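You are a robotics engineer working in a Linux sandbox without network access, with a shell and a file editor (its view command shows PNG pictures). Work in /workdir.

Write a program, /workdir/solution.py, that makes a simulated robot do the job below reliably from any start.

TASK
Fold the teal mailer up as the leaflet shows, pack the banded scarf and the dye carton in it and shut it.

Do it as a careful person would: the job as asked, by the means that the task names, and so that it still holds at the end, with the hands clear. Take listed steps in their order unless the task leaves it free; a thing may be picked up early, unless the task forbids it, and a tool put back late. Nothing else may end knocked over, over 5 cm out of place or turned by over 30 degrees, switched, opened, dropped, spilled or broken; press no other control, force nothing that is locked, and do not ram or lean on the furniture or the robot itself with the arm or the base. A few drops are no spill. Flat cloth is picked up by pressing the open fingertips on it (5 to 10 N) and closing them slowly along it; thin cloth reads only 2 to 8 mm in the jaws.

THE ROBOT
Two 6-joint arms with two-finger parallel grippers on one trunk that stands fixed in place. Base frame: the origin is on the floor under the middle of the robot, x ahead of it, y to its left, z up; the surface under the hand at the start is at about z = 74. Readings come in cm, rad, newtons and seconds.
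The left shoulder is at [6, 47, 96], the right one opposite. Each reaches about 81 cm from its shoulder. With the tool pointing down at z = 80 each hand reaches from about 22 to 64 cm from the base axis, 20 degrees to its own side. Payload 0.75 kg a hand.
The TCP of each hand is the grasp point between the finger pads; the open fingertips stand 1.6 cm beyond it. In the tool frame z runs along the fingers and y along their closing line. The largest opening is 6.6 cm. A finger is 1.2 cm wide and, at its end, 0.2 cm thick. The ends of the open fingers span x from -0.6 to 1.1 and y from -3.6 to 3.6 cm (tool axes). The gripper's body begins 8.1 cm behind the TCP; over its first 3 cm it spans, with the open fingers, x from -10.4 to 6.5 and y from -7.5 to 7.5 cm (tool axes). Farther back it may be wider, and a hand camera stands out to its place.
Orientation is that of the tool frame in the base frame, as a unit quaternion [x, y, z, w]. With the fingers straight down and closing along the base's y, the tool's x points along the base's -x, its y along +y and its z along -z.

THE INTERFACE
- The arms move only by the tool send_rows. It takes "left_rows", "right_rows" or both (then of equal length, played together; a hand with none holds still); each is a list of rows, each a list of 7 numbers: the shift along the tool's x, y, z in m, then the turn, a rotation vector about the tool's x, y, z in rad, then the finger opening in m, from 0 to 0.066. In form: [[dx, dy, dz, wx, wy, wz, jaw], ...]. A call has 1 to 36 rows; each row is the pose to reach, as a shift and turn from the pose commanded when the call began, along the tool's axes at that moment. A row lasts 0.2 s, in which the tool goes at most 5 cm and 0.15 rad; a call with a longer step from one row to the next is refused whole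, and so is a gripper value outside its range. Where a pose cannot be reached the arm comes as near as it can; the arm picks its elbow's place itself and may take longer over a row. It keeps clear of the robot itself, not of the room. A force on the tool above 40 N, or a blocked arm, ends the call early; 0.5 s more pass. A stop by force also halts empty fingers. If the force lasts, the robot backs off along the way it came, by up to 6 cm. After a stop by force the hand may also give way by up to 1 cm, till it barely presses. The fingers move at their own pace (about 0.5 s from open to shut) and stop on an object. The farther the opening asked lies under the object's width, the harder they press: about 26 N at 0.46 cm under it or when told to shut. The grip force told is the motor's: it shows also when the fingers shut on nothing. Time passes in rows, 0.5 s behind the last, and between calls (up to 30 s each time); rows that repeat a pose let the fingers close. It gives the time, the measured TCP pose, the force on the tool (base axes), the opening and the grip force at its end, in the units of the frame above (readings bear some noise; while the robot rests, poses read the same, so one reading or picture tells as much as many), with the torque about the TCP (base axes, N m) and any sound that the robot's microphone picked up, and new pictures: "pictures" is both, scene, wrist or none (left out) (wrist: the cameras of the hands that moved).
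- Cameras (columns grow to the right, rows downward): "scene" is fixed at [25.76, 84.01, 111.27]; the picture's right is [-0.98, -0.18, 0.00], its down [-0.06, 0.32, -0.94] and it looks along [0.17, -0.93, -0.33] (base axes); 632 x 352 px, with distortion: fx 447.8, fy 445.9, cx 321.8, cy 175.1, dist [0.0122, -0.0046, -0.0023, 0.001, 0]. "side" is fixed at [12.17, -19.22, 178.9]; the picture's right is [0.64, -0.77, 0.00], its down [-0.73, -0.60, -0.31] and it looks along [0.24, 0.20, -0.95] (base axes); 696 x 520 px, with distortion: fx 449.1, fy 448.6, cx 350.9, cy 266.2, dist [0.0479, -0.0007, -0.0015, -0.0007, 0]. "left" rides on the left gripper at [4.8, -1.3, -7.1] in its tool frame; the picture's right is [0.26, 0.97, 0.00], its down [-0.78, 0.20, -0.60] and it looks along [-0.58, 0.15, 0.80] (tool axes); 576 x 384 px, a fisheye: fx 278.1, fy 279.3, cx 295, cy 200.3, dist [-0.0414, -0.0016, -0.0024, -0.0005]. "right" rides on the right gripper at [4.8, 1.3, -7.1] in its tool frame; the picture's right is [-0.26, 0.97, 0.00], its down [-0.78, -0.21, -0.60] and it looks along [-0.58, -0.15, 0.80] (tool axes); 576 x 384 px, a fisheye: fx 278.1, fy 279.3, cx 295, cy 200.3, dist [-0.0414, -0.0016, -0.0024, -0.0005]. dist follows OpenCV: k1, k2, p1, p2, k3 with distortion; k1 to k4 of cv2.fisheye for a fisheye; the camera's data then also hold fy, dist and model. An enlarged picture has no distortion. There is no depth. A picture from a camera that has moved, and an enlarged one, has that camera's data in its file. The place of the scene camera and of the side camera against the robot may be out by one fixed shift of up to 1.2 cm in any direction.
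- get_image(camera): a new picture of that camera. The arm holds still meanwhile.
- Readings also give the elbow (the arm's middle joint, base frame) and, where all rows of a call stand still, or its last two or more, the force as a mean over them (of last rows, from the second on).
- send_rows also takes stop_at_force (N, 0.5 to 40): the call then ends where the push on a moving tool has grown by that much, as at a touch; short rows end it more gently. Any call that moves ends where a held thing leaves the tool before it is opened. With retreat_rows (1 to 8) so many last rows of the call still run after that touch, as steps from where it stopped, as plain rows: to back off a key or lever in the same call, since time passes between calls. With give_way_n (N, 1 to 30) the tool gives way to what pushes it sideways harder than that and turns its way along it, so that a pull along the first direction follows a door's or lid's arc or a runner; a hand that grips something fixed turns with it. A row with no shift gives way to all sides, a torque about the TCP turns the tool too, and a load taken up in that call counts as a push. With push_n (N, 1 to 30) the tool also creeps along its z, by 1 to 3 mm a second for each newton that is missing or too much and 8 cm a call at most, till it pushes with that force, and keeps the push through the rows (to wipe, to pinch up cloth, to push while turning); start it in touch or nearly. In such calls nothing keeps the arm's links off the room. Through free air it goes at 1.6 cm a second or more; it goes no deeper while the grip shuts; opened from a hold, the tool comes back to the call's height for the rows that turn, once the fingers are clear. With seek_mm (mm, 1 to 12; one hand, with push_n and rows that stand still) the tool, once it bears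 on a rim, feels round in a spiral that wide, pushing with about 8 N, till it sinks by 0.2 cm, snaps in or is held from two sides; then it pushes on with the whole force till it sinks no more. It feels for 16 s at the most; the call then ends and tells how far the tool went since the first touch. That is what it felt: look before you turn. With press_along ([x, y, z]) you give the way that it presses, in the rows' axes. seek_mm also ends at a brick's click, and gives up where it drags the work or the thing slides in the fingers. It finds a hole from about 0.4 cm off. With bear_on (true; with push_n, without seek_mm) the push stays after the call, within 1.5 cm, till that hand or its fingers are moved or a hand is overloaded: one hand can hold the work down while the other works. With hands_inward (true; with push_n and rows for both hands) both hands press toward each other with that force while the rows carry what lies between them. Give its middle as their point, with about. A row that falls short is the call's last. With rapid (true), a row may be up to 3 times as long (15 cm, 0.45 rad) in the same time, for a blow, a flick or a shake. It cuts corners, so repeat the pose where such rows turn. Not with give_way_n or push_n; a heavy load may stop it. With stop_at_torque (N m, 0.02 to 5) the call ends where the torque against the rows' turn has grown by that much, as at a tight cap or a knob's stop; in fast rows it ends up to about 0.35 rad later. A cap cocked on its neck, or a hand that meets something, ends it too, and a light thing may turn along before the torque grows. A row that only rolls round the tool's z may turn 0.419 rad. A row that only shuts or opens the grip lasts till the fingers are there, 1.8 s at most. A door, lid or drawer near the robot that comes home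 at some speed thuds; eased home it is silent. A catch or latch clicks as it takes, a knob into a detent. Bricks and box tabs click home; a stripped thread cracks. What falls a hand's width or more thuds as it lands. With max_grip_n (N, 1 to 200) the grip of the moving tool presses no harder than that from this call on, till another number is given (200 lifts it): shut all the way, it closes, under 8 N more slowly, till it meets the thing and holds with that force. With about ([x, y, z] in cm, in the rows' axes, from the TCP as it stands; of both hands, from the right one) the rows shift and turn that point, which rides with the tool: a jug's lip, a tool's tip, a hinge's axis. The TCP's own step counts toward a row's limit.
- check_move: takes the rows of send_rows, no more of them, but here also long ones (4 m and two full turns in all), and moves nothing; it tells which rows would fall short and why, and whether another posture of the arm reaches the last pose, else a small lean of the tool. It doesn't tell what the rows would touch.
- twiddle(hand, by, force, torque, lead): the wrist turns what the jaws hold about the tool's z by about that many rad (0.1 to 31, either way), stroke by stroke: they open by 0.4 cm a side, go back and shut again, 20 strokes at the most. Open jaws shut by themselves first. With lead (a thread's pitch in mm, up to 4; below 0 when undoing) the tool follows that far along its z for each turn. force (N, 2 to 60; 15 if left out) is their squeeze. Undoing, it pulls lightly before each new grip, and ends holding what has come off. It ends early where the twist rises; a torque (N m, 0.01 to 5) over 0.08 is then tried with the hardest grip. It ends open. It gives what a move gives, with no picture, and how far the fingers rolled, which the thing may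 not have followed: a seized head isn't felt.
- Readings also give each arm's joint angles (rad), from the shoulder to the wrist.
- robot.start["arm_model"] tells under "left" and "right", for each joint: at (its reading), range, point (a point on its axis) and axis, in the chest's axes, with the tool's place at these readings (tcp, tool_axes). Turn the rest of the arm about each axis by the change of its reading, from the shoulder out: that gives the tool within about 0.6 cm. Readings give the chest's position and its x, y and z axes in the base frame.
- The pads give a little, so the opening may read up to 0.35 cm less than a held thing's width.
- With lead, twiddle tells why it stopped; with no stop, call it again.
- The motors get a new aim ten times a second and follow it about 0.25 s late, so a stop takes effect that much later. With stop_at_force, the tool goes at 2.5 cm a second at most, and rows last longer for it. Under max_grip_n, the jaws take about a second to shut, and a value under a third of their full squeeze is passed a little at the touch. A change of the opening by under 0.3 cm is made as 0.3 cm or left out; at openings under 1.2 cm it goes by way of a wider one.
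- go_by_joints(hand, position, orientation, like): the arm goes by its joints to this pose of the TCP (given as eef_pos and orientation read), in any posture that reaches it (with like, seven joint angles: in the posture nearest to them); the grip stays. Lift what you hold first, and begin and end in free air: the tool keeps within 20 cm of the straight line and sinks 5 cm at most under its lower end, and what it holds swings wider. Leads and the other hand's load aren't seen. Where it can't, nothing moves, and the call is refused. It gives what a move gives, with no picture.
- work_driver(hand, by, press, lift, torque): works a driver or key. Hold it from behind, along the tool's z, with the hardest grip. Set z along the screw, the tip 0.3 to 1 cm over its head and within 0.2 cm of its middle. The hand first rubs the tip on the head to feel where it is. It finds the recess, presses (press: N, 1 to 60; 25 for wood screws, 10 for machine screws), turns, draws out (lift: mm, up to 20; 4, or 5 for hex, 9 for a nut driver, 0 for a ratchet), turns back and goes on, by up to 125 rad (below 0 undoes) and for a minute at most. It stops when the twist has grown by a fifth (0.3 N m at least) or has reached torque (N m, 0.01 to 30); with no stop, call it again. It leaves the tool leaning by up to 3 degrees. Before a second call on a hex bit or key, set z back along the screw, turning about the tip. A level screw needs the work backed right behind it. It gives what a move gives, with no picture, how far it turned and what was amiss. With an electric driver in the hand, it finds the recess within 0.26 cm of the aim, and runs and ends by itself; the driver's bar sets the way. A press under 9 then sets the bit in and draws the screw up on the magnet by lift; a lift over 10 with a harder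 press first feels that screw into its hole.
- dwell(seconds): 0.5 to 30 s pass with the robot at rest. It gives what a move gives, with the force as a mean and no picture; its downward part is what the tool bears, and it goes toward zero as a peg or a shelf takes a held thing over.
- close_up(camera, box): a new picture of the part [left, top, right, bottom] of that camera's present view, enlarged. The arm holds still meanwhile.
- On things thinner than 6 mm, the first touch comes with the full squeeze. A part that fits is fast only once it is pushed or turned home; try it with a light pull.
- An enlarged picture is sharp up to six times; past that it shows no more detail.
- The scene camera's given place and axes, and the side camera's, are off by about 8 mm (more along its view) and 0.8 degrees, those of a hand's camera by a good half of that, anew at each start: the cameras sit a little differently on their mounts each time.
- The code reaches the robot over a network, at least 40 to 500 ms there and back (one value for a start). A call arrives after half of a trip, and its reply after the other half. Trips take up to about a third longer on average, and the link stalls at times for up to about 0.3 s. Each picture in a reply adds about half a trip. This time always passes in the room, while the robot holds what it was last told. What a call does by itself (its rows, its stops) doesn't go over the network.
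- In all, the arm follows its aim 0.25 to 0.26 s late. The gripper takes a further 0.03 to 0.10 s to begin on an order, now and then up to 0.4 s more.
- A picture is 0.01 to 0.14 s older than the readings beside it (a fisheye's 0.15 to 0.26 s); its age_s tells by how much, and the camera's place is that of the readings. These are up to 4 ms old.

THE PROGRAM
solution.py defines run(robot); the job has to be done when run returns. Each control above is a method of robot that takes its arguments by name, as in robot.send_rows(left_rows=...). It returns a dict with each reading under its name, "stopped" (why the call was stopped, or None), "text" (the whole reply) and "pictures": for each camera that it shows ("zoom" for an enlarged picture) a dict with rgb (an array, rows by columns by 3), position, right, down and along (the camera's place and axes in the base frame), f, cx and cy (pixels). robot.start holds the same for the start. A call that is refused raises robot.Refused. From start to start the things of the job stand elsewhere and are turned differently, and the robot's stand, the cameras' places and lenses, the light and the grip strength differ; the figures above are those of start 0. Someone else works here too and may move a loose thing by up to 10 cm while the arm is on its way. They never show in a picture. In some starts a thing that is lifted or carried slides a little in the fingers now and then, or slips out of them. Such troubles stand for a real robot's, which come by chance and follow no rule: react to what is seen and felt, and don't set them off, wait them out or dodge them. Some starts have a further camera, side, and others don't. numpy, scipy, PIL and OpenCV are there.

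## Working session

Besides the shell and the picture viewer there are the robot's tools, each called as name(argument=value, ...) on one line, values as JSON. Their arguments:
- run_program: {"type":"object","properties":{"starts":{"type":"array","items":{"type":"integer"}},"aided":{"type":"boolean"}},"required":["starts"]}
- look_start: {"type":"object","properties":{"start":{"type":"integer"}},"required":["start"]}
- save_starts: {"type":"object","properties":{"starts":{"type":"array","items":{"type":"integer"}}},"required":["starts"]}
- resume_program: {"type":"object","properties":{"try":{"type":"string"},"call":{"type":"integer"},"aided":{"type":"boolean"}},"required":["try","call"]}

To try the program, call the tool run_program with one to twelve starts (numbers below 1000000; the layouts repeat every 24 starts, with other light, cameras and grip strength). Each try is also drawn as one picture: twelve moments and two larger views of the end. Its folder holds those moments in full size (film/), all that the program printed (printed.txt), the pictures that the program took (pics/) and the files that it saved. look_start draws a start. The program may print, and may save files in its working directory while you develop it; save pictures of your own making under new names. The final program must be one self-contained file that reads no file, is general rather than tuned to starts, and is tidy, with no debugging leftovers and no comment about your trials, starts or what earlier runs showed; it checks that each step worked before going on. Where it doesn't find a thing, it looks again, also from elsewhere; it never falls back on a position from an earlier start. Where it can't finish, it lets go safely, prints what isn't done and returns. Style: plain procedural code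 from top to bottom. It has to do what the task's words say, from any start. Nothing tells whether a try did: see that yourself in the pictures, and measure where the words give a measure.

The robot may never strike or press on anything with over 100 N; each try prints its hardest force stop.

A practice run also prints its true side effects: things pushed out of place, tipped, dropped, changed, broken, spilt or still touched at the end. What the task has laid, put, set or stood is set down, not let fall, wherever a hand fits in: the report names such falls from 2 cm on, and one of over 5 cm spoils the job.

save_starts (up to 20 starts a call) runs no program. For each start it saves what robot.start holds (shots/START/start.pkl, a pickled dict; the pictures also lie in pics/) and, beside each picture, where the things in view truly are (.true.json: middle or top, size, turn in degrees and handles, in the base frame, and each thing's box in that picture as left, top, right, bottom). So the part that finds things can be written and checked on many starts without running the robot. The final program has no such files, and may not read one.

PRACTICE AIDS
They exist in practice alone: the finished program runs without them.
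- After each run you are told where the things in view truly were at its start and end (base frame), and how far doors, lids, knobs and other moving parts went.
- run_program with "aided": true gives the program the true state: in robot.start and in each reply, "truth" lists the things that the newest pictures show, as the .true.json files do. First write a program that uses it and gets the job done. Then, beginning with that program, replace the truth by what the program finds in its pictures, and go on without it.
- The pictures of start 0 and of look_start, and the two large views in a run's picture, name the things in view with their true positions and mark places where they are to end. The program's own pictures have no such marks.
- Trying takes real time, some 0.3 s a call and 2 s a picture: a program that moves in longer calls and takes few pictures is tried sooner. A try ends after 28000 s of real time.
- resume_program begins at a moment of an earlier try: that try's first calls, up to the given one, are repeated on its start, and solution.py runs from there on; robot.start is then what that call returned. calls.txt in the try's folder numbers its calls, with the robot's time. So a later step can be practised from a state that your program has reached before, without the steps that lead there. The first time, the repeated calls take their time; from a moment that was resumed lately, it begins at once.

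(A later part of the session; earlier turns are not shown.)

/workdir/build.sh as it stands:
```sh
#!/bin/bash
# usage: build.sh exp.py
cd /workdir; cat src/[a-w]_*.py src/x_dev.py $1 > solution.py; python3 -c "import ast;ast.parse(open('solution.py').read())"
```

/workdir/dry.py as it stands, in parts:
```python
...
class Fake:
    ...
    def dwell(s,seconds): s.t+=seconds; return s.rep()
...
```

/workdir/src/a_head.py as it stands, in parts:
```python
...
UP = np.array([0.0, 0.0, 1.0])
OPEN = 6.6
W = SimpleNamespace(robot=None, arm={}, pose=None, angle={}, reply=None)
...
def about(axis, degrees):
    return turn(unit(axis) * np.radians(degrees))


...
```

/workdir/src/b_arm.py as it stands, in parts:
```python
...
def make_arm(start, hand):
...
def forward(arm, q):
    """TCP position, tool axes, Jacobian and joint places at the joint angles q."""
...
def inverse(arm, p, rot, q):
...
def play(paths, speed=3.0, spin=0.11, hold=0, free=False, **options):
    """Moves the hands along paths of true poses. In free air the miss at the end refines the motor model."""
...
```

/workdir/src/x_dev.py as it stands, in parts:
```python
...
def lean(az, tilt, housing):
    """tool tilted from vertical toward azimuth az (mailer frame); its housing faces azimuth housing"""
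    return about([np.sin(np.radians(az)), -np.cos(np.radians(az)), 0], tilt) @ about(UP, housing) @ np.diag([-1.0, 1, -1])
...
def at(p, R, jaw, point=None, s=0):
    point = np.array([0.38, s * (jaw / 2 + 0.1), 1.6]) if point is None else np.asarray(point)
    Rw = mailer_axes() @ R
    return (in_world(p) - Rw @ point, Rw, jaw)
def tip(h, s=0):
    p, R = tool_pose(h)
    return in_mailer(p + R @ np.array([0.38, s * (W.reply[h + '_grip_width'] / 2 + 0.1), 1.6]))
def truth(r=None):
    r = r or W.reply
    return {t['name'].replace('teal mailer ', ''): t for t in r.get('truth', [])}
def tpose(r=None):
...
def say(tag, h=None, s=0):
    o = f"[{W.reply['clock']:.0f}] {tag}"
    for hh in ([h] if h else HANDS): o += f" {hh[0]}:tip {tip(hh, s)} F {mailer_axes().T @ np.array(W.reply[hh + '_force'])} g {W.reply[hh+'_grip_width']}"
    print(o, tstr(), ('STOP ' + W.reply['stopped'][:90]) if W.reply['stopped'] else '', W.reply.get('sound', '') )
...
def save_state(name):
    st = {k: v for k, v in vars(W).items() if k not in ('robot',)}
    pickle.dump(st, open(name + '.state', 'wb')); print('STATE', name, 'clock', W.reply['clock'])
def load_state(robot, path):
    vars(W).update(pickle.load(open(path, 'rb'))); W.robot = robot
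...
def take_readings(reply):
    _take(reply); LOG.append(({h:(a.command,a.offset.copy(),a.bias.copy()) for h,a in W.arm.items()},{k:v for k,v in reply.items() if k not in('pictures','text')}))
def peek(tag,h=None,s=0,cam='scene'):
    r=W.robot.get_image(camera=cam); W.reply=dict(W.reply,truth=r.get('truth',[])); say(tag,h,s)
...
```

View /workdir/start0/pics/000_side.png

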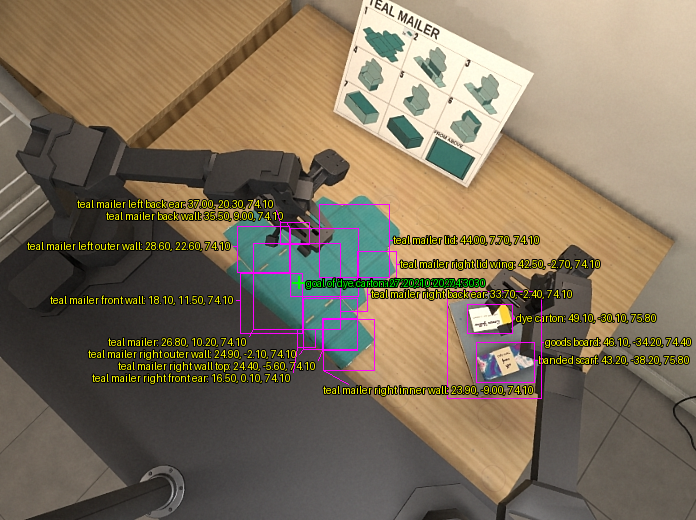

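View /workdir/start0/pics/000_scene.png

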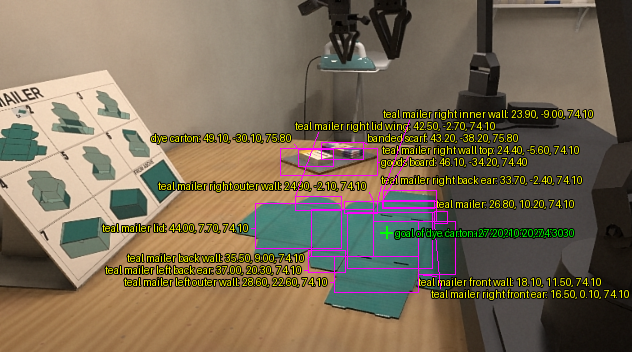

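```bash
cd /workdir && cat > an4.py <<'E'
import pickle, numpy as np, types, sys
from lib0 import *
S=types.ModuleType('S'); exec(open('src/a_head.py').read()+open('src/b_arm.py').read(),S.__dict__)
start,LOG=pickle.load(open('runs/009_start7/log.pkl','rb'))
np.set_printoptions(precision=3,suppress=True,linewidth=200)
for h in ('left','right'):
    arm=S.make_arm(start,h); D=[];T=[]
    for k,(c,r) in enumerate(LOG[2:]):
        if r['stopped']: continue
        if h=='right' and k>=9: break
        q=np.array(r[h+'_joint angles'])[S.JOINTS]
        qc,_=S.inverse(arm,*c[h][0],q); J=S.forward(arm,q)[2].copy(); J[:3]/=100
        t=J.T@np.r_[r[h+'_force'],r[h+'_wrist_torque']]
        D.append(q-qc);T.append(t)
        print(h,k,np.degrees(q-qc),t)
    D=np.array(D);T=np.array(T)
    for j in range(6):
        A=np.c_[D[:,j],np.ones(len(D))]; x=np.linalg.lstsq(A,T[:,j],rcond=None)[0]
        print(j,x,np.std(A@x-T[:,j]))
E
python3 an4.py
```

```text
left 0 [ 0.102  0.244 -0.15  -0.112  0.417  0.197] [ 0.154 -1.213 -0.704  0.05   0.133 -0.008]
left 1 [-0.027  0.251  0.128 -0.047 -0.171 -0.336] [ 0.121 -0.695  0.359 -0.075  0.249 -0.016]
left 2 [-0.146  0.171 -0.349  0.715  0.175 -0.547] [-0.314 -1.553 -1.623 -0.248 -0.409  0.066]
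left 3 [ 0.079  0.065  0.732 -0.257 -0.422  0.007] [ 0.936  0.891  3.538 -0.233  1.715 -0.026]
left 4 [ 0.058  1.991 -0.143 -0.421  0.066  0.168] [-0.977  0.543 -2.832  0.269 -1.626 -0.052]
left 5 [-0.196  2.008 -0.221  0.31   0.48  -0.268] [-0.474  0.601 -2.902  0.009 -1.611  0.074]
left 6 [ 0.082  0.109  0.715  0.066 -0.197 -0.102] [-0.246  0.391  3.054  0.375  1.303 -0.013]
left 7 [ 0.049  0.107  0.769 -0.354 -0.238  0.058] [ 0.672  0.378  2.644 -0.349  1.166 -0.036]
left 8 [ 0.049  0.107  0.769 -0.354 -0.238  0.058] [ 0.883 -0.416  1.893 -0.148  1.074 -0.024]
left 9 [ 0.049  0.107  0.655 -0.24  -0.238  0.058] [ 0.81  -0.446  1.433 -0.12   0.883 -0.056]
left 10 [-0.197  0.112  0.746 -0.224  0.347  0.262] [ 0.456 -0.006  2.746 -0.402  1.662 -0.056]
left 11 [-0.203 -0.574  0.581 -0.221  0.565  0.903] [-0.048 -3.993  1.359 -0.224  1.964  0.106]
left 12 [-0.256 -0.018  0.762 -0.106 -0.297 -0.026] [-0.268 -0.42   3.455 -0.537  1.692  0.079]
left 13 [-0.163  2.363  0.906  0.558 -0.397 -0.478] [-0.097  2.88   1.785 -0.303 -0.111  0.043]
left 14 [-0.256  2.335  0.619  0.213  0.144 -0.295] [ 0.263  3.126  2.215 -0.354  0.152 -0.016]
left 15 [ 0.132  2.409 -0.205  0.344 -0.088  0.064] [-0.658  0.991 -2.899  0.346 -2.23   0.08 ]
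left 16 [-0.553  0.124  0.561  0.007  0.129 -0.576] [ 0.396 -1.812  1.649 -0.609  1.554 -0.106]
left 17 [-0.139  2.245  0.806  0.302  0.388 -0.323] [-0.268  2.797  1.937 -0.439  0.214  0.033]
left 18 [ 0.076  0.052  0.116 -0.04  -0.441  0.011] [ 0.243 -1.347 -0.864  0.257  0.055 -0.015]
left 19 [-0.159  0.471  0.524  0.363 -0.149 -0.241] [ 0.563  0.463  3.646 -0.445  1.777  0.008]
left 20 [ 0.305  0.339 -0.287 -0.332 -0.496  0.418] [-0.067 -2.313 -1.83   0.516  0.003 -0.049]
left 21 [-3.657 -0.99   1.024 -0.431 -0.188 -1.1  ] [-9.575 -4.235  3.994 -1.221  2.09  -0.204]
left 22 [ 0.305  0.167 -0.113 -0.215 -0.498  0.129] [ 0.113 -1.765 -1.529  0.419 -0.037 -0.049]
left 24 [ 0.305 -0.121  0.403 -0.327 -0.728  0.526] [-0.352 -1.963 -2.027  0.585 -0.259 -0.019]
0 [140.969   0.125] 0.7285901359850284
1 [85.88  -1.259] 1.0933049905721688
2 [266.739  -1.042] 1.0377755851350134
3 [-6.205 -0.124] 0.41146459112251815
4 [-8.643  0.462] 1.1633328780771128
5 [ 3.296 -0.007] 0.06183516646001664
right 0 [-0.252  0.388  0.755 -0.124 -0.134 -0.136] [-0.273  1.634  5.221 -0.229  3.604 -0.029]
right 1 [ 0.196  0.416  0.011 -0.15  -0.065  0.063] [ 1.035 -1.151  0.493  0.108  0.822 -0.063]
right 2 [-0.282  0.196  0.147  0.163 -0.206 -0.378] [-0.085 -2.455 -2.212 -0.319 -0.61   0.036]
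right 3 [ 0.127  0.483  0.315 -0.29   0.262  0.27 ] [ 1.367  2.093  5.178 -0.521  3.653  0.061]
right 4 [ 0.215  2.761 -0.318 -0.333  0.282  0.032] [-1.396  0.781 -3.677  0.367 -2.703 -0.072]
right 5 [-0.26   0.303  0.748  0.231  0.309  0.237] [-0.183  1.349  4.496 -0.077  3.007  0.075]
right 6 [-0.161  0.25   0.691  0.364 -0.029 -0.499] [-0.998  1.477  4.615  0.462  2.675  0.065]
right 7 [ 0.261 -0.003  1.678 -0.386 -0.679  0.396] [ 1.002  2.237  5.227 -0.028  3.888 -0.041]
right 8 [0.143 0.261 0.088 0.128 0.828 0.01 ] [ 0.434 -0.838  3.386  0.027  3.831 -0.027]
0 [94.373  0.103] 0.8126008531771808
1 [5.276 0.518] 1.5545317117322213
2 [241.002   0.602] 2.2764133013172296
3 [13.943 -0.012] 0.2891298871171961
4 [0.875 2.018] 2.211257732614461
5 [-2.501  0.   ] 0.05358765043773138
```

```bash
cd /workdir && cat > an4.py <<'E'
import pickle, numpy as np, types, sys
from lib0 import *
from scipy.optimize import least_squares
S=types.ModuleType('S'); exec(open('src/a_head.py').read()+open('src/b_arm.py').read(),S.__dict__)
start,LOG=pickle.load(open('runs/009_start7/log.pkl','rb'))
np.set_printoptions(precision=2,suppress=True,linewidth=200)
for h in ('left','right'):
    arm=S.make_arm(start,h); D=[]
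    for k,(c,r) in enumerate(LOG[2:]):
        if r['stopped'] or k>22: continue
        if h=='right' and k>=9: break
        q=np.array(r[h+'_joint angles'])[S.JOINTS]
        qc,_=S.inverse(arm,*c[h][0],q); qm,_=S.inverse(arm,np.array(r[h+'_eef_pos']),S.Rotation.from_quat(r[h+'_orientation']).as_matrix(),q)
        J=S.forward(arm,q)[2].copy(); J[:3]/=100
        D.append((qm-qc,J,np.array(r[h+'_force']),np.array(r[h+'_wrist_torque'])))
    for mode in ('pos','six'):
        def pred(x,d,J):
            t=x[:6]*(d-np.r_[0,x[6],x[7],0,0,0])
            if mode=='pos': return np.linalg.solve(J[:3]@J[:3].T+x[8]**2*np.eye(3),J[:3]@t)
            return np.linalg.solve(J@J.T+x[8]**2*np.eye(6),J@t)[:3]
        f=lambda x:np.r_[np.ravel([pred(x,d,J)-F for d,J,F,T in D]),(x[:6]-[43,265,227,10,37,10])*0.003]
        s=least_squares(f,[43,265,227,10,37,10,0.02,0,0.01],loss='soft_l1')
        print(h,mode,s.x[:6],np.degrees(s.x[6:8]),s.x[8],np.std(f(s.x)))
        if mode=='pos':
            for d,J,F,T in D: print(np.degrees(d),F,pred(s.x,d,J),T)
E
python3 an4.py
```

```text
left pos [214.47  -0.   401.07 354.37 -79.58  10.89] [-198654.69       0.17] 0.19527907123047727 4.266128458941831
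[ 0.14  0.23 -0.13 -0.21  0.36  0.31] [-0.5 -0.1  3.5] [ 2.45 -1.7   2.29] [ 0.08  0.06 -0.01]
[-0.05  0.21  0.12  0.07 -0.24 -0.42] [-2.3  1.5  2.2] [-0.2   0.28  2.38] [ 0.01 -0.27  0.09]
[-0.1   0.1  -0.33  0.78  0.12 -0.59] [ 2.  -0.4  3. ] [ 2.17 -3.29  1.91] [-0.27 -0.01 -0.06]
[ 0.1   0.05  0.77 -0.28 -0.49 -0.02] [-8.8  5.1 -0.2] [-5.75  6.13  1.75] [-0.07 -0.28  0.04]
[ 0.09  1.95 -0.13 -0.26  0.02  0.02] [ 9.2 -3.7 -4.9] [ 1.96 -1.2   1.96] [ 0.01  0.24 -0.18]
[-0.24  1.98 -0.13  0.4   0.42 -0.36] [ 9.  -5.9 -4.2] [ 2.73 -1.74  1.8 ] [0.14 0.32 0.05]
[ 0.03  0.16  0.72  0.16 -0.19 -0.11] [-6.1  6.4  1.9] [-6.26  4.47  2.61] [-0.15 -0.09 -0.08]
[ 0.09  0.15  0.82 -0.36 -0.24  0.11] [-7.7  2.7  1.7] [-7.69  5.1   2.92] [ 0.07 -0.3   0.09]
[ 0.08  0.16  0.77 -0.39 -0.21  0.14] [-7.   1.7  3.2] [-7.16  4.95  2.84] [ 0.06 -0.27  0.09]
[ 0.08  0.19  0.69 -0.43 -0.16  0.18] [-5.6  1.2  2.8] [-6.32  4.6   2.71] [ 0.05 -0.21  0.03]
[-0.15  0.12  0.75 -0.1   0.34  0.03] [-7.4  4.1  4.1] [-5.37  5.42  2.75] [ 0.04  0.23 -0.16]
[-0.11 -0.53  0.66 -0.22  0.55  0.95] [-8.4  5.9 14.8] [-4.39  4.82  2.5 ] [ 0.43  0.49 -0.08]
[-0.28  0.05  0.78  0.02 -0.35 -0.18] [-9.7  7.   6. ] [-6.13  6.36  3.47] [ 0.15 -0.07  0.12]
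[-0.19  2.33  0.88  0.49 -0.4  -0.48] [-1.   0.5 -6.6] [-7.2   5.18  3.35] [-0.02 -0.29  0.17]
[-0.3   2.4   0.57  0.15  0.1  -0.27] [-1.9  0.4 -6.8] [-3.3   4.43  2.28] [-0.04 -0.28  0.1 ]
[ 0.05  2.34 -0.17  0.45 -0.18 -0.03] [ 9.7 -5.3 -6.5] [ 2.37 -3.48  1.99] [-0.05 -0.27  0.2 ]
[-0.59  0.06  0.66  0.15  0.11 -0.69] [-7.2  4.4  7.9] [-4.04  7.22  3.04] [-0.13  0.05 -0.22]
[-0.17  2.27  0.72  0.31  0.51 -0.37] [-0.4  1.4 -5.4] [-4.53  4.59  2.12] [-0.13  0.27 -0.14]
[ 0.13  0.06  0.16  0.07 -0.47 -0.1 ] [ 0.3 -1.2  2.8] [-0.84 -0.75  2.33] [ 0.26 -0.13  0.12]
[-0.12  0.44  0.49  0.25 -0.25 -0.19] [-10.    6.3   2.5] [-3.41  3.02  2.38] [-0.05 -0.22  0.11]
[ 0.31  0.35 -0.31 -0.29 -0.51  0.35] [ 1.9 -1.4  4.3] [ 2.93 -4.35  1.42] [ 0.25 -0.16  0.1 ]
[-3.63 -0.95  0.94 -0.6  -0.14 -0.93] [-9.6 32.3 12.7] [ 4.03 26.81  2.72] [-3.1  -0.26 -0.37]
[ 0.25  0.14 -0.03  0.01 -0.54 -0.15] [ 1.7 -1.7  3.1] [ 0.8  -2.78  1.96] [ 0.25 -0.14  0.08]
left six [279.27  -0.   369.16 215.95 -23.4  -87.88] [-223416.31       0.14] 0.19511169440095594 4.258417182241272
right pos [ 49.   245.09 226.67   6.21  91.57  10.  ] [ 0.4  -0.78] -0.0004113187486735342 4.644549068981845
[-0.22  0.43  0.75 -0.11 -0.15 -0.18] [-11.4 -15.8  -0.7] [ -7.35 -10.11  -0.81] [ 0.19 -0.22  0.02]
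[ 0.13  0.43  0.03 -0.11 -0.08  0.11] [-4.1 -2.8  3. ] [-3.91 -5.81  0.28] [ 0.01 -0.18 -0.01]
[-0.23  0.08  0.24  0.06 -0.3  -0.31] [2.1 2.6 4. ] [-6.29 -8.24  3.55] [-0.02  0.12 -0.05]
[ 0.1   0.42  0.45 -0.25  0.08  0.29] [-12.9 -15.3  -0.7] [-6.08 -9.07 -0.13] [ 0.1  -0.25 -0.15]
[ 0.21  2.86 -0.37 -0.35  0.34  0.13] [11.5 11.1 -5.3] [  4.55   8.91 -21.32] [-0.11  0.17  0.21]
[-0.2   0.3   0.72  0.2   0.3   0.32] [ -8.9 -12.2   1.3] [ -8.97 -12.38   2.75] [-0.02  0.1  -0.06]
[-0.13  0.25  0.66  0.23 -0.   -0.41] [ -7.3 -13.4   0.8] [ -8.02 -11.18   3.12] [ 0.33 -0.02  0.04]
[ 0.24  0.    1.58 -0.42 -0.51  0.45] [-15.1 -18.3   2.9] [-15.24 -20.9    6.82] [ 0.18 -0.18  0.  ]
[0.14 0.14 0.2  0.01 0.7  0.11] [-13.2 -17.5   8.4] [ -9.84 -13.39   5.63] [-0.33  0.38  0.14]
right six [-35.36 146.51  65.92 701.58 -79.16 -56.93] [ 0.92 -0.69] 0.04028127657570685 3.267964307154194
```

```bash
cd /workdir && cat > exp/e3.py <<'E'
def run(robot):
  try:
    load_state(robot,'/workdir/runs/009_start7/cal.state'); take_readings(robot.start)
    Y=8.3; h='left'
    def look(tag): 
        peek(tag,h,1,'left'); print('      anchor',tip(h,-1),'gf',W.reply.get('left_finger_force'))
    def P(phi,jaw,ax=-7.8,z=0.3,cj=None):
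        R=about((0,1,0),phi)@lean(0,0,90); p,Rw,_=at((ax,Y,z),R,jaw,s=-1); return (p,Rw,jaw if cj is None else cj)
    play({'right':[at((16,0,14),lean(150,25,170),OPEN)],'left':[P(-3,OPEN,z=3)]},free=True)
    play({h:[P(-3,OPEN,z=1.0)]},free=True,speed=0.7); say('above',h,1)
    play({h:[P(-3,OPEN,z=0.0)]},speed=0.3); look('down')
    play({h:[P(-3,5.9,z=0.0,cj=5.6)]},speed=0.1,hold=3,max_grip_n=4); look('closed')
    def st(phi):
        a=np.radians(phi); e=np.array([1.2+5.17*np.cos(a),5.17*np.sin(a)-0.1]); j=np.linalg.norm(e)-0.1
        return P(np.degrees(np.arctan2(e[1],e[0])),j,z=0.0,cj=j-0.6)
    for a,b in ((0,15),(15,30),(30,50)):
        play({h:[st(p) for p in range(a+5,b+1,5)]},speed=0.5,spin=0.05); look(f'rot {b}')
    save_state('pinched')
    p,R,_=st(50); play({h:[(p,R,OPEN),(p+UP*4,R,OPEN)]},speed=1); look('released')
    robot.dwell(seconds=5); look('+5')
  finally: pickle.dump((robot.start,LOG),open('log.pkl','wb'))
E
./build.sh exp/e3.py; python3 -c "
import pickle;print(pickle.load(open('poses.pkl','rb')))" | head -30
```

```text
{0: (np.float64(26.766666666666666), np.float64(10.233333333333333), np.float64(-1.7194882938090792)), 1: (np.float64(31.899999999999995), np.float64(18.033333333333335), np.float64(-1.6509455463350764)), 2: (np.float64(32.7), np.float64(5.833333333333333), np.float64(-1.4826717474542843)), 3: (np.float64(36.9), np.float64(15.1), np.float64(-2.127697850900483)), 4: (np.float64(43.43333333333334), np.float64(14.966666666666667), np.float64(-0.7740992092258927)), 5: (np.float64(32.6), np.float64(16.4), np.float64(-1.6991195544806916)), 6: (np.float64(36.1), np.float64(17.733333333333334), np.float64(-1.8050957842613422)), 7: (np.float64(35.8), np.float64(9.833333333333334), np.float64(-1.498632697835239)), 8: (np.float64(34.166666666666664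), np.float64(2.3), np.float64(-0.623503774820134)), 9: (np.float64(28.899999999999995), np.float64(26.399999999999995), np.float64(-1.5787961561347832)), 10: (np.float64(35.86666666666667), np.float64(11.1), np.float64(-1.4623524707538127)), 11: (np.float64(32.333333333333336), np.float64(24.733333333333334), np.float64(-1.478688214683389)), 12: (np.float64(30.53333333333333), np.float64(-0.6666666666666663), np.float64(-1.1554117461745248)), 13: (np.float64(29.266666666666666), np.float64(1.9000000000000004), np.float64(-1.2831665323859875)), 14: (np.float64(30.866666666666664), np.float64(7.266666666666667), np.float64(-1.299635481167639)), 15: (np.float64(38.7), np.float64(0.8666666666666664), np.float64(-0.7316256881338967)), 16: (np.float64(36.2), np.float64(19.099999999999998), np.float64(-1.4016951007935197)), 17: (np.float64(39.4), np.float64(9.3), np.float64(-1.0714496051147666)), 18: (np.float64(34.1), np.float64(5.5), np.float64(-1.1606689862534056)), 19: (np.float64(37.2), np.float64(11.300000000000002), np.float64(-1.21108932720994)), 20: (np.float64(34.5), np.float64(1.4666666666666668), np.float64(-1.1339280288138567)), 21: (np.float64(29.366666666666664), np.float64(6.133333333333333), np.float64(-1.1017820430199463)), 22: (np.float64(37.0), np.float64(20.266666666666666), np.float64(-0.9185095015695873)), 23: (np.float64(37.4), np.float64(9.899999999999999), np.float64(-0.3954084035719756))}
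```

resume_program(try="009_start7", call=9, aided=true)

```text
start 7: the program ran to its end; ended at 51 s after 16 calls; force stops 0; side effects: none; picture: runs/010_start7/film.png
truly, at the start (base frame, cm): teal mailer middle [35.8, 9.8, 74.1], turned -86.0 degrees; banded scarf middle [40.0, -25.9, 75.8], turned 88.0 degrees; teal mailer inside top [36.2, 9.9, 74.3], turned -86.0 degrees; dye carton middle [49.9, -26.9, 75.8], turned 79.0 degrees; teal mailer left outer wall middle [34.9, 22.3, 74.1], turned to -0.0 degrees (shut 90.0, open 0.0); teal mailer left back ear middle [43.6, 21.9, 74.1], turned to 0.0 degrees (shut 90.0, open 0.0); teal mailer back wall middle [44.6, 10.5, 74.1], turned to -0.0 degrees (shut 90.0, open 0.0); teal mailer left wall top middle [34.6, 25.8, 74.1], turned to 0.0 degrees (shut 90.0, open 0.0); teal mailer left front ear middle [26.3, 20.6, 74.1], turned to -0.0 degrees (shut 90.0, open 0.0); teal mailer front wall middle [27.1, 9.2, 74.1], turned to 0.0 degrees (shut 90.0, open 0.0); teal mailer left inner wall middle [34.4, 29.2, 74.1], turned to 0.0 degrees (shut 90.0, open 0.0); teal mailer left lid wing middle [52.5, 21.6, 74.1], turned to 0.0 degrees (shut 90.0, open 0.0); teal mailer lid middle [53.2, 11.1, 74.1], turned to -0.0 degrees (shut 90.0, open 0.0); goods board middle [45.0, -26.4, 74.4], turned 84.0 degrees; teal mailer right back ear middle [45.3, -1.0, 74.1], turned to 0.0 degrees (shut 90.0, open 0.0); teal mailer right outer wall middle [36.7, -2.6, 74.1], turned to -0.0 degrees (shut 90.0, open 0.0)
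truly, at the end (base frame, cm): teal mailer middle [36.0, 9.1, 74.2], turned -86.0 degrees; banded scarf middle [40.0, -25.9, 75.8], turned 88.0 degrees; teal mailer inside top [36.4, 9.2, 74.3], turned -86.0 degrees; dye carton middle [49.9, -26.9, 75.8], turned 79.0 degrees; teal mailer left back ear middle [43.9, 21.2, 74.3], turned to 2.8 degrees (shut 90.0, open 0.0); teal mailer left outer wall middle [35.2, 21.6, 74.2], turned to 0.1 degrees (shut 90.0, open 0.0); teal mailer left lid wing middle [52.8, 20.8, 74.2], turned to 0.2 degrees (shut 90.0, open 0.0); teal mailer back wall middle [44.8, 9.7, 74.1], turned to 0.0 degrees (shut 90.0, open 0.0); teal mailer left wall top middle [35.0, 25.1, 74.2], turned to -0.0 degrees (shut 90.0, open 0.0); teal mailer left inner wall middle [34.7, 28.5, 74.2], turned to -0.0 degrees (shut 90.0, open 0.0); teal mailer lid middle [53.4, 10.3, 74.2], turned to 0.0 degrees (shut 90.0, open 0.0); teal mailer right wall top middle [37.0, -6.8, 74.2], turned to 0.0 degrees (shut 90.0, open 0.0); teal mailer right outer wall middle [36.8, -3.3, 74.2], turned to 0.0 degrees (shut 90.0, open 0.0); teal mailer right inner wall middle [37.2, -10.2, 74.2], turned to -0.0 degrees (shut 90.0, open 0.0); teal mailer left front ear middle [26.6, 20.1, 74.2], turned to 0.0 degrees (shut 90.0, open 0.0); teal mailer right front ear middle [28.1, -2.9, 74.2], turned to 0.0 degrees (shut 90.0, open 0.0)
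truly, parts that move: teal mailer left outer wall turns from 90 (shut) to 0 (open) degrees: -0 at the start, -0 to 0.1 on the way, 0.1 at the end; teal mailer left back ear turns from 90 (shut) to 0 (open) degrees: 0 at the start, 0 to 15.4 on the way, 2.8 at the end; teal mailer back wall turns from 90 (shut) to 0 (open) degrees: -0 at the start, -0 to -0 on the way, 0 at the end; teal mailer left wall top turns from 90 (shut) to 0 (open) degrees: 0 at the start, 0 to 0 on the way, -0 at the end; teal mailer left front ear turns from 90 (shut) to 0 (open) degrees: -0 at the start, -0 to -0 on the way, 0 at the end; teal mailer front wall turns from 90 (shut) to 0 (open) degrees: 0 at the start, 0 to 0 on the way, 0 at the end; teal mailer left inner wall turns from 90 (shut) to 0 (open) degrees: 0 at the start, 0 to 0 on the way, -0 at the end; teal mailer left lid wing turns from 90 (shut) to 0 (open) degrees: 0 at the start, 0 to 0.2 on the way, 0.2 at the end
[32] above l:tip [-14.61   8.34   0.59] F [0.34 0.48 3.9 ] g 6.6  | M [0.  0.  0.1] yaw -0 tilt 0  
[34] down l:tip [-14.55   8.4    0.23] F [-2.79 -2.4  16.1 ] g 6.6  | M [0.  0.  0.1] yaw -0 tilt 0  
      anchor [-7.76  8.41  0.6 ] gf 0.1
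[36] closed l:tip [-14.4    8.36   0.08] F [-13.36 -12.23  13.  ] g 6.29  | M [ 0.1  -0.01  0.1 ] yaw -0 tilt 0  
      anchor [-7.92  8.44  0.43] gf 3.2
[38] rot 15 l:tip [-13.87   8.4    1.48] F [-8.69 -7.57  6.5 ] g 5.89 lbe=15 | M [0.31 0.08 0.2 ] yaw -0 tilt 0  
      anchor [-7.89  8.44  0.36] gf 2.9
[41] rot 30 l:tip [-13.32   8.38   2.54] F [-10.09  -8.87   7.2 ] g 5.42 lbe=2 | M [0.31 0.08 0.2 ] yaw -0 tilt 0  
      anchor [-8.16  8.4   0.3 ] gf 0.1
[43] rot 50 l:tip [-12.19   8.34   3.75] F [-13.95  -9.48   5.  ] g 5.12 lbe=2 | M [0.41 0.07 0.2 ] yaw -0 tilt 0  
      anchor [-8.12  8.32  0.32] gf 0.1
STATE pinched clock 43.2
[45] released l:tip [-12.87   8.12   7.52] F [13.4  11.43 -5.8 ] g 6.6 lbe=3 | M [0.71 0.15 0.2 ] yaw -0 tilt 0  
      anchor [-7.73  8.05  3.06] gf 0.0
[45] +5 l:tip [-12.87   8.12   7.52] F [13.4  11.43 -5.8 ] g 6.6 lbe=3 | M [0.71 0.15 0.2 ] yaw -0 tilt 0  
      anchor [-7.73  8.05  3.06] gf 0.0
```

```bash
cd /workdir && cat > exp/e4.py <<'E'
def run(robot):
  try:
    load_state(robot,'/workdir/runs/009_start7/cal.state'); take_readings(robot.start)
    h='left'
    def look(tag): 
        peek(tag,h,1,'left'); print('      anchor',tip(h,-1),'gf',W.reply.get('left_finger_force'))
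        if 'teal mailer' in truth(): W.pose[:2]=truth()['teal mailer']['centre'][:2]
    play({'right':[at((16,0,14),lean(150,25,170),OPEN)]},free=True)
    for Y,top in ((8.3,35),(-8.3,55)):
        def P(phi,jaw,ax=-7.8,z=0.3,cj=None):
            R=about((0,1,0),phi)@lean(0,0,90); p,Rw,_=at((ax,Y,z),R,jaw,s=-1); return (p,Rw,jaw if cj is None else cj)
        play({'left':[P(-3,OPEN,z=5)]},free=True)
        play({h:[P(-3,OPEN,z=1.0)]},free=True,speed=1.5)
        play({h:[P(-2,OPEN,z=-0.15)]},speed=0.4); look('down')
        def st(phi):
            a=np.radians(phi); e=np.array([1.1+5.17*np.cos(a),5.17*np.sin(a)-0.1]); j=np.linalg.norm(e)-0.1
            return P(np.degrees(np.arctan2(e[1],e[0])),j,z=-0.15,cj=3.5)
        play({h:[P(-2,6.2,z=-0.15,cj=3.5)]},hold=3,max_grip_n=4); look('closed')
        play({h:[st(p) for p in range(5,top+1,5)]},speed=1,spin=0.1); look(f'rot {top}')
        robot.dwell(seconds=3); look('+3')
        p,R,_=st(top); play({h:[(p+UP*0.6,R,OPEN),(p+UP*0.6,R,OPEN),(p+UP*0.6,R,OPEN),(p+UP*5,R,OPEN)]},speed=1); look('released')
        robot.dwell(seconds=5); look('+5')
    save_state('pinched')
  finally: pickle.dump((robot.start,LOG),open('log.pkl','wb'))
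E
./build.sh exp/e4.py
```

```text
(no output)
```

resume_program(try="009_start7", call=9, aided=true)

```text
start 7: the program ran to its end; ended at 75 s after 29 calls; force stops 0; side effects: none; picture: runs/011_start7/film.png
truly, at the start (base frame, cm): teal mailer middle [35.8, 9.8, 74.1], turned -86.0 degrees; banded scarf middle [40.0, -25.9, 75.8], turned 88.0 degrees; teal mailer inside top [36.2, 9.9, 74.3], turned -86.0 degrees; dye carton middle [49.9, -26.9, 75.8], turned 79.0 degrees; teal mailer left outer wall middle [34.9, 22.3, 74.1], turned to -0.0 degrees (shut 90.0, open 0.0); teal mailer left back ear middle [43.6, 21.9, 74.1], turned to 0.0 degrees (shut 90.0, open 0.0); teal mailer back wall middle [44.6, 10.5, 74.1], turned to -0.0 degrees (shut 90.0, open 0.0); teal mailer left wall top middle [34.6, 25.8, 74.1], turned to 0.0 degrees (shut 90.0, open 0.0); teal mailer left front ear middle [26.3, 20.6, 74.1], turned to -0.0 degrees (shut 90.0, open 0.0); teal mailer front wall middle [27.1, 9.2, 74.1], turned to 0.0 degrees (shut 90.0, open 0.0); teal mailer left inner wall middle [34.4, 29.2, 74.1], turned to 0.0 degrees (shut 90.0, open 0.0); teal mailer left lid wing middle [52.5, 21.6, 74.1], turned to 0.0 degrees (shut 90.0, open 0.0); teal mailer lid middle [53.2, 11.1, 74.1], turned to -0.0 degrees (shut 90.0, open 0.0); goods board middle [45.0, -26.4, 74.4], turned 84.0 degrees; teal mailer right back ear middle [45.3, -1.0, 74.1], turned to 0.0 degrees (shut 90.0, open 0.0); teal mailer right outer wall middle [36.7, -2.6, 74.1], turned to -0.0 degrees (shut 90.0, open 0.0)
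truly, at the end (base frame, cm): teal mailer middle [36.7, 7.2, 74.2], turned -86.0 degrees; banded scarf middle [40.0, -25.9, 75.8], turned 88.0 degrees; teal mailer inside top [37.1, 7.3, 74.3], turned -86.0 degrees; dye carton middle [49.9, -26.9, 75.8], turned 79.0 degrees; teal mailer left front ear middle [27.2, 17.9, 74.9], turned to 18.4 degrees (shut 90.0, open 0.0); teal mailer left outer wall middle [35.7, 19.7, 74.2], turned to 0.0 degrees (shut 90.0, open 0.0); teal mailer front wall middle [27.9, 6.6, 74.2], turned to 0.0 degrees (shut 90.0, open 0.0); teal mailer left wall top middle [35.5, 23.2, 74.2], turned to -0.0 degrees (shut 90.0, open 0.0); teal mailer left inner wall middle [35.2, 26.6, 74.2], turned to -0.0 degrees (shut 90.0, open 0.0); teal mailer right outer wall middle [37.6, -5.2, 74.2], turned to 0.0 degrees (shut 90.0, open 0.0); teal mailer right wall top middle [37.9, -8.7, 74.2], turned to 0.0 degrees (shut 90.0, open 0.0); teal mailer right inner wall middle [38.1, -12.1, 74.2], turned to 0.0 degrees (shut 90.0, open 0.0); teal mailer right front ear middle [28.9, -4.9, 74.2], turned to 0.0 degrees (shut 90.0, open 0.0); teal mailer left back ear middle [44.5, 19.3, 74.5], turned to 7.3 degrees (shut 90.0, open 0.0); teal mailer right back ear middle [46.2, -3.6, 74.2], turned to 0.1 degrees (shut 90.0, open 0.0); teal mailer back wall middle [45.5, 7.9, 74.2], turned to -0.0 degrees (shut 90.0, open 0.0)
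truly, parts that move: teal mailer left outer wall turns from 90 (shut) to 0 (open) degrees: -0 at the start, -0 to 0.1 on the way, 0 at the end; teal mailer left back ear turns from 90 (shut) to 0 (open) degrees: 0 at the start, 0 to 7.3 on the way, 7.3 at the end; teal mailer back wall turns from 90 (shut) to 0 (open) degrees: -0 at the start, -0 to -0 on the way, -0 at the end; teal mailer left wall top turns from 90 (shut) to 0 (open) degrees: 0 at the start, 0 to 0 on the way, -0 at the end; teal mailer left front ear turns from 90 (shut) to 0 (open) degrees: -0 at the start, -0 to 18.4 on the way, 18.4 at the end; teal mailer front wall turns from 90 (shut) to 0 (open) degrees: 0 at the start, 0 to 0 on the way, 0 at the end; teal mailer left inner wall turns from 90 (shut) to 0 (open) degrees: 0 at the start, 0 to 0 on the way, -0 at the end; teal mailer left lid wing turns from 90 (shut) to 0 (open) degrees: 0 at the start, 0 to 0.2 on the way, 0.2 at the end
[35] down l:tip [-14.47   8.45   0.03] F [-8.46 -9.79 13.  ] g 6.6  | M [0.11 0.09 0.2 ] yaw -0 tilt 0  
      anchor [-7.67  8.48  0.31] gf 0.2
[37] closed l:tip [-14.23   8.6    0.13] F [ -9.69 -10.1   11.1 ] g 6.48 lbe=1 | M [0.11 0.09 0.2 ] yaw -0 tilt 0  
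      anchor [-7.55  8.6   0.37] gf 5.8
[40] rot 35 l:tip [-12.25   8.47   2.53] F [-4.43 -4.18  5.4 ] g 4.37 lbe=7 | M [0.21 0.08 0.2 ] yaw -0 tilt 0  
      anchor [-8.21  8.51  0.39] gf 0.1
[40] +3 l:tip [-12.45   8.39   2.53] F [-4.43 -4.18  5.4 ] g 4.37 lbe=7 | M [0.  0.  0.1] yaw -0 tilt 0  
      anchor [-8.42  8.43  0.39] gf 0.1
[46] released l:tip [-13.62   8.18   7.29] F [-0.41 -0.17 -6.6 ] g 6.57 lbe=7 | M [0.91 0.13 0.2 ] yaw -0 tilt 0  
      anchor [-7.68  8.17  4.05] gf 0.1
[46] +5 l:tip [-14.54   8.05   7.29] F [-0.41 -0.17 -6.6 ] g 6.57 lbe=7 | M [0.  0.  0.2] yaw -0 tilt 0  
      anchor [-8.59  8.04  4.05] gf 0.1
[57] down l:tip [-14.55  -8.37  -0.05] F [-11.75  -6.84  19.2 ] g 6.6 lbe=7 | M [0.  0.  0.2] yaw -0 tilt 0  
      anchor [-7.76 -8.23  0.23] gf 1.3
[59] closed l:tip [-13.95  -8.07  -0.07] F [-10.27  -3.24  13.3 ] g 6.23 lbe=7 | M [ 0.59 -0.14  0.2 ] yaw -2 tilt 0  
      anchor [-7.53 -7.97  0.23] gf 3.8
[62] rot 55 l:tip [-11.41  -8.2    3.56] F [-10.99  -2.18   6.2 ] g 4.62 lbe=7 lfe=18 | M [0.42 0.27 0.2 ] yaw -0 tilt 0  
      anchor [-8.01 -8.13  0.14] gf 0.0
[62] +3 l:tip [-11.84  -8.47   3.56] F [-10.99  -2.18   6.2 ] g 4.62 lbe=7 lfe=18 | M [0.  0.  0.2] yaw -0 tilt 0  
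      anchor [-8.44 -8.4   0.14] gf 0.0
[69] released l:tip [-12.52  -8.49   8.61] F [ 9.72  3.88 -6.4 ] g 6.6 lbe=7 lfe=18 | M [0.31 0.18 0.2 ] yaw -0 tilt 0  
      anchor [-7.83 -8.46  3.7 ] gf 0.0
[69] +5 l:tip [-12.84  -8.67   8.61] F [ 9.72  3.88 -6.4 ] g 6.6 lbe=7 lfe=18 | M [0.  0.  0.2] yaw -0 tilt 0  
      anchor [-8.14 -8.64  3.7 ] gf 0.0
STATE pinched clock 69.0
```

```bash
cd /workdir && cat > exp/e5.py <<'E'
def run(robot):
  try:
    load_state(robot,'/workdir/runs/011_start7/pinched.state'); take_readings(robot.start)
    h='left'; Y=-8.3
    def look(tag): 
        peek(tag,h,0,'left')
        if 'teal mailer' in truth(): W.pose[:]=tpose()
    def arc(a,r): return (-9-r*np.cos(np.radians(a)),Y,0.15+r*np.sin(np.radians(a)))
    L=lean(0,50,90)
    play({h:[at((-16.5,Y,6),L,0.0)]},free=True,max_grip_n=200)
    play({h:[at((-16,Y,0.7),L,0.0)]},free=True,speed=1.5); look('before')
    play({h:[at((-13.5,Y,0.6),L,0.0)]},speed=1); look('under')
    for top in (30,60,90,110,130,150):
        play({h:[at(arc(a,4.2),L,0.0) for a in range(max(10,top-60),top+1,10)]},speed=1.5); look(f'at {top}')
        play({h:[at(arc(a,4.2),L,0.0) for a in range(top,max(9,top-61),-10)]},speed=2); look(f'rel {top}')
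    robot.dwell(seconds=30); look('+30')
    save_state('end')
  finally: pickle.dump((robot.start,LOG),open('log.pkl','wb'))
E
./build.sh exp/e5.py
```

```text
(no output)
```

resume_program(try="011_start7", call=29, aided=true)

```text
start 7: the program ran to its end; ended at 122 s after 31 calls; force stops 1, the hardest at 47 N; side effects: none; picture: runs/012_start7/film.png
truly, at the start (base frame, cm): teal mailer middle [35.8, 9.8, 74.1], turned -86.0 degrees; banded scarf middle [40.0, -25.9, 75.8], turned 88.0 degrees; teal mailer inside top [36.2, 9.9, 74.3], turned -86.0 degrees; dye carton middle [49.9, -26.9, 75.8], turned 79.0 degrees; teal mailer left outer wall middle [34.9, 22.3, 74.1], turned to -0.0 degrees (shut 90.0, open 0.0); teal mailer left back ear middle [43.6, 21.9, 74.1], turned to 0.0 degrees (shut 90.0, open 0.0); teal mailer back wall middle [44.6, 10.5, 74.1], turned to -0.0 degrees (shut 90.0, open 0.0); teal mailer left wall top middle [34.6, 25.8, 74.1], turned to 0.0 degrees (shut 90.0, open 0.0); teal mailer left front ear middle [26.3, 20.6, 74.1], turned to -0.0 degrees (shut 90.0, open 0.0); teal mailer front wall middle [27.1, 9.2, 74.1], turned to 0.0 degrees (shut 90.0, open 0.0); teal mailer left inner wall middle [34.4, 29.2, 74.1], turned to 0.0 degrees (shut 90.0, open 0.0); teal mailer left lid wing middle [52.5, 21.6, 74.1], turned to 0.0 degrees (shut 90.0, open 0.0); teal mailer lid middle [53.2, 11.1, 74.1], turned to -0.0 degrees (shut 90.0, open 0.0); goods board middle [45.0, -26.4, 74.4], turned 84.0 degrees; teal mailer right back ear middle [45.3, -1.0, 74.1], turned to 0.0 degrees (shut 90.0, open 0.0); teal mailer right outer wall middle [36.7, -2.6, 74.1], turned to -0.0 degrees (shut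 90.0, open 0.0)
truly, at the end (base frame, cm): teal mailer middle [37.1, 5.8, 74.2], turned -84.0 degrees; banded scarf middle [40.0, -25.9, 75.8], turned 88.0 degrees; teal mailer inside top [37.5, 5.8, 74.3], turned -84.0 degrees; dye carton middle [49.9, -26.9, 75.8], turned 79.0 degrees; teal mailer left front ear middle [27.3, 16.3, 74.2], turned to -0.0 degrees (shut 90.0, open 0.0); teal mailer left outer wall middle [35.9, 18.2, 74.2], turned to 0.3 degrees (shut 90.0, open 0.0); teal mailer left wall top middle [35.5, 21.7, 74.2], turned to 0.1 degrees (shut 90.0, open 0.0); teal mailer front wall middle [28.4, 4.9, 74.2], turned to -0.0 degrees (shut 90.0, open 0.0); teal mailer left inner wall middle [35.2, 25.1, 74.2], turned to 0.0 degrees (shut 90.0, open 0.0); teal mailer right outer wall middle [38.4, -6.7, 74.2], turned to -0.0 degrees (shut 90.0, open 0.0); teal mailer right wall top middle [38.7, -10.1, 74.2], turned to 0.0 degrees (shut 90.0, open 0.0); teal mailer right front ear middle [29.7, -6.6, 74.2], turned to 0.0 degrees (shut 90.0, open 0.0); teal mailer right inner wall middle [39.1, -13.6, 74.2], turned to 0.0 degrees (shut 90.0, open 0.0); teal mailer left back ear middle [44.6, 18.1, 74.5], turned to 7.4 degrees (shut 90.0, open 0.0); teal mailer right back ear middle [46.9, -4.8, 74.2], turned to 0.1 degrees (shut 90.0, open 0.0); teal mailer back wall middle [45.9, 6.7, 74.2], turned to -0.0 degrees (shut 90.0, open 0.0)
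truly, parts that move: teal mailer left outer wall turns from 90 (shut) to 0 (open) degrees: -0 at the start, -0 to 0.3 on the way, 0.3 at the end; teal mailer left back ear turns from 90 (shut) to 0 (open) degrees: 0 at the start, 0 to 7.4 on the way, 7.4 at the end; teal mailer back wall turns from 90 (shut) to 0 (open) degrees: -0 at the start, -0 to -0 on the way, -0 at the end; teal mailer left wall top turns from 90 (shut) to 0 (open) degrees: 0 at the start, 0 to 0.1 on the way, 0.1 at the end; teal mailer left front ear turns from 90 (shut) to 0 (open) degrees: -0 at the start, -0 to 0.1 on the way, -0 at the end; teal mailer front wall turns from 90 (shut) to 0 (open) degrees: 0 at the start, 0 to 0 on the way, -0 at the end; teal mailer left inner wall turns from 90 (shut) to 0 (open) degrees: 0 at the start, 0 to 0 on the way, 0 at the end; teal mailer left lid wing turns from 90 (shut) to 0 (open) degrees: 0 at the start, 0 to 0.2 on the way, 0.2 at the end
[63] before l:tip [-16.21  -8.17   0.3 ] F [2.53 3.02 3.9 ] g 0.0 lbe=7 | M [1.43 0.29 0.2 ] yaw 2 tilt 0  
[65] under l:tip [-13.72  -8.45   0.47] F [-3.84 -4.13  5.2 ] g 0.0 lbe=7 | M [0.  0.  0.2] yaw 0 tilt 0  
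[66] at 30 l:tip [-12.74  -8.49   2.18] F [  0.94   2.32 -10.1 ] g 0.0 lbe=7 | M [0.  0.  0.2] yaw 0 tilt 0  
[68] rel 30 l:tip [-13.48  -8.38   0.74] F [-1.86 -4.43  6.5 ] g 0.0 lbe=7 | M [0.  0.  0.2] yaw 0 tilt 0  
[70] at 60 l:tip [-11.22  -8.52   3.69] F [-2.45 -1.36 -8.2 ] g 0.0 lbe=7 | M [0.  0.  0.2] yaw 0 tilt 0  
[72] rel 60 l:tip [-13.29  -8.36   0.71] F [-2.48 -3.57  6.8 ] g 0.0 lbe=7 | M [0.  0.  0.2] yaw 0 tilt 0  
[74] at 90 l:tip [-9.12 -8.31  4.37] F [-4.68 -3.44  0.1 ] g 0.0 lbe=7 | M [0.  0.  0.2] yaw 0 tilt 0  
[77] rel 90 l:tip [-12.87  -8.25   2.15] F [3.02 3.01 4.1 ] g 0.0 lbe=7 | M [0.  0.  0.2] yaw 0 tilt 0  
[79] at 110 l:tip [-7.92 -8.63  3.51] F [-6.27 -3.28  4.3 ] g 0.0 lbe=7 | M [0.  0.  0.2] yaw 0 tilt 0  
[82] rel 110 l:tip [-11.94  -8.3    3.11] F [2.38 1.67 4.4 ] g 0.0 lbe=7 | M [0.  0.  0.2] yaw 0 tilt 0  
[84] at 130 l:tip [-6.58 -8.61  3.13] F [-6.52 -3.75  5.  ] g 0.0 lbe=7 | M [0.  0.  0.2] yaw 0 tilt 0  
[86] rel 130 l:tip [-10.59  -8.48   4.16] F [ 4.5   3.66 -4.1 ] g 0.0 lbe=7 | M [0.  0.  0.2] yaw 0 tilt 0  
[89] at 150 l:tip [-5.56 -8.67  2.13] F [-5.17 -3.39  6.3 ] g 0.0 lbe=7 | M [0.  0.  0.2] yaw 0 tilt 0  
[91] rel 150 l:tip [-9.06 -8.46  4.12] F [ 4.88  4.42 -8.7 ] g 0.0 lbe=7 | M [0.  0.  0.2] yaw 0 tilt 0  
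[91] +30 l:tip [-9.06 -8.46  4.12] F [ 4.88  4.42 -8.7 ] g 0.0 lbe=7 | M [0.  0.  0.2] yaw 0 tilt 0  
STATE end clock 90.9
```

```bash
cd /workdir && tail -5 runs/011_start7/calls.txt
```

```text
34 66.6 s get_image
35 69.0 s send_rows
36 69.2 s get_image
37 75.0 s dwell
38 75.1 s get_image
```

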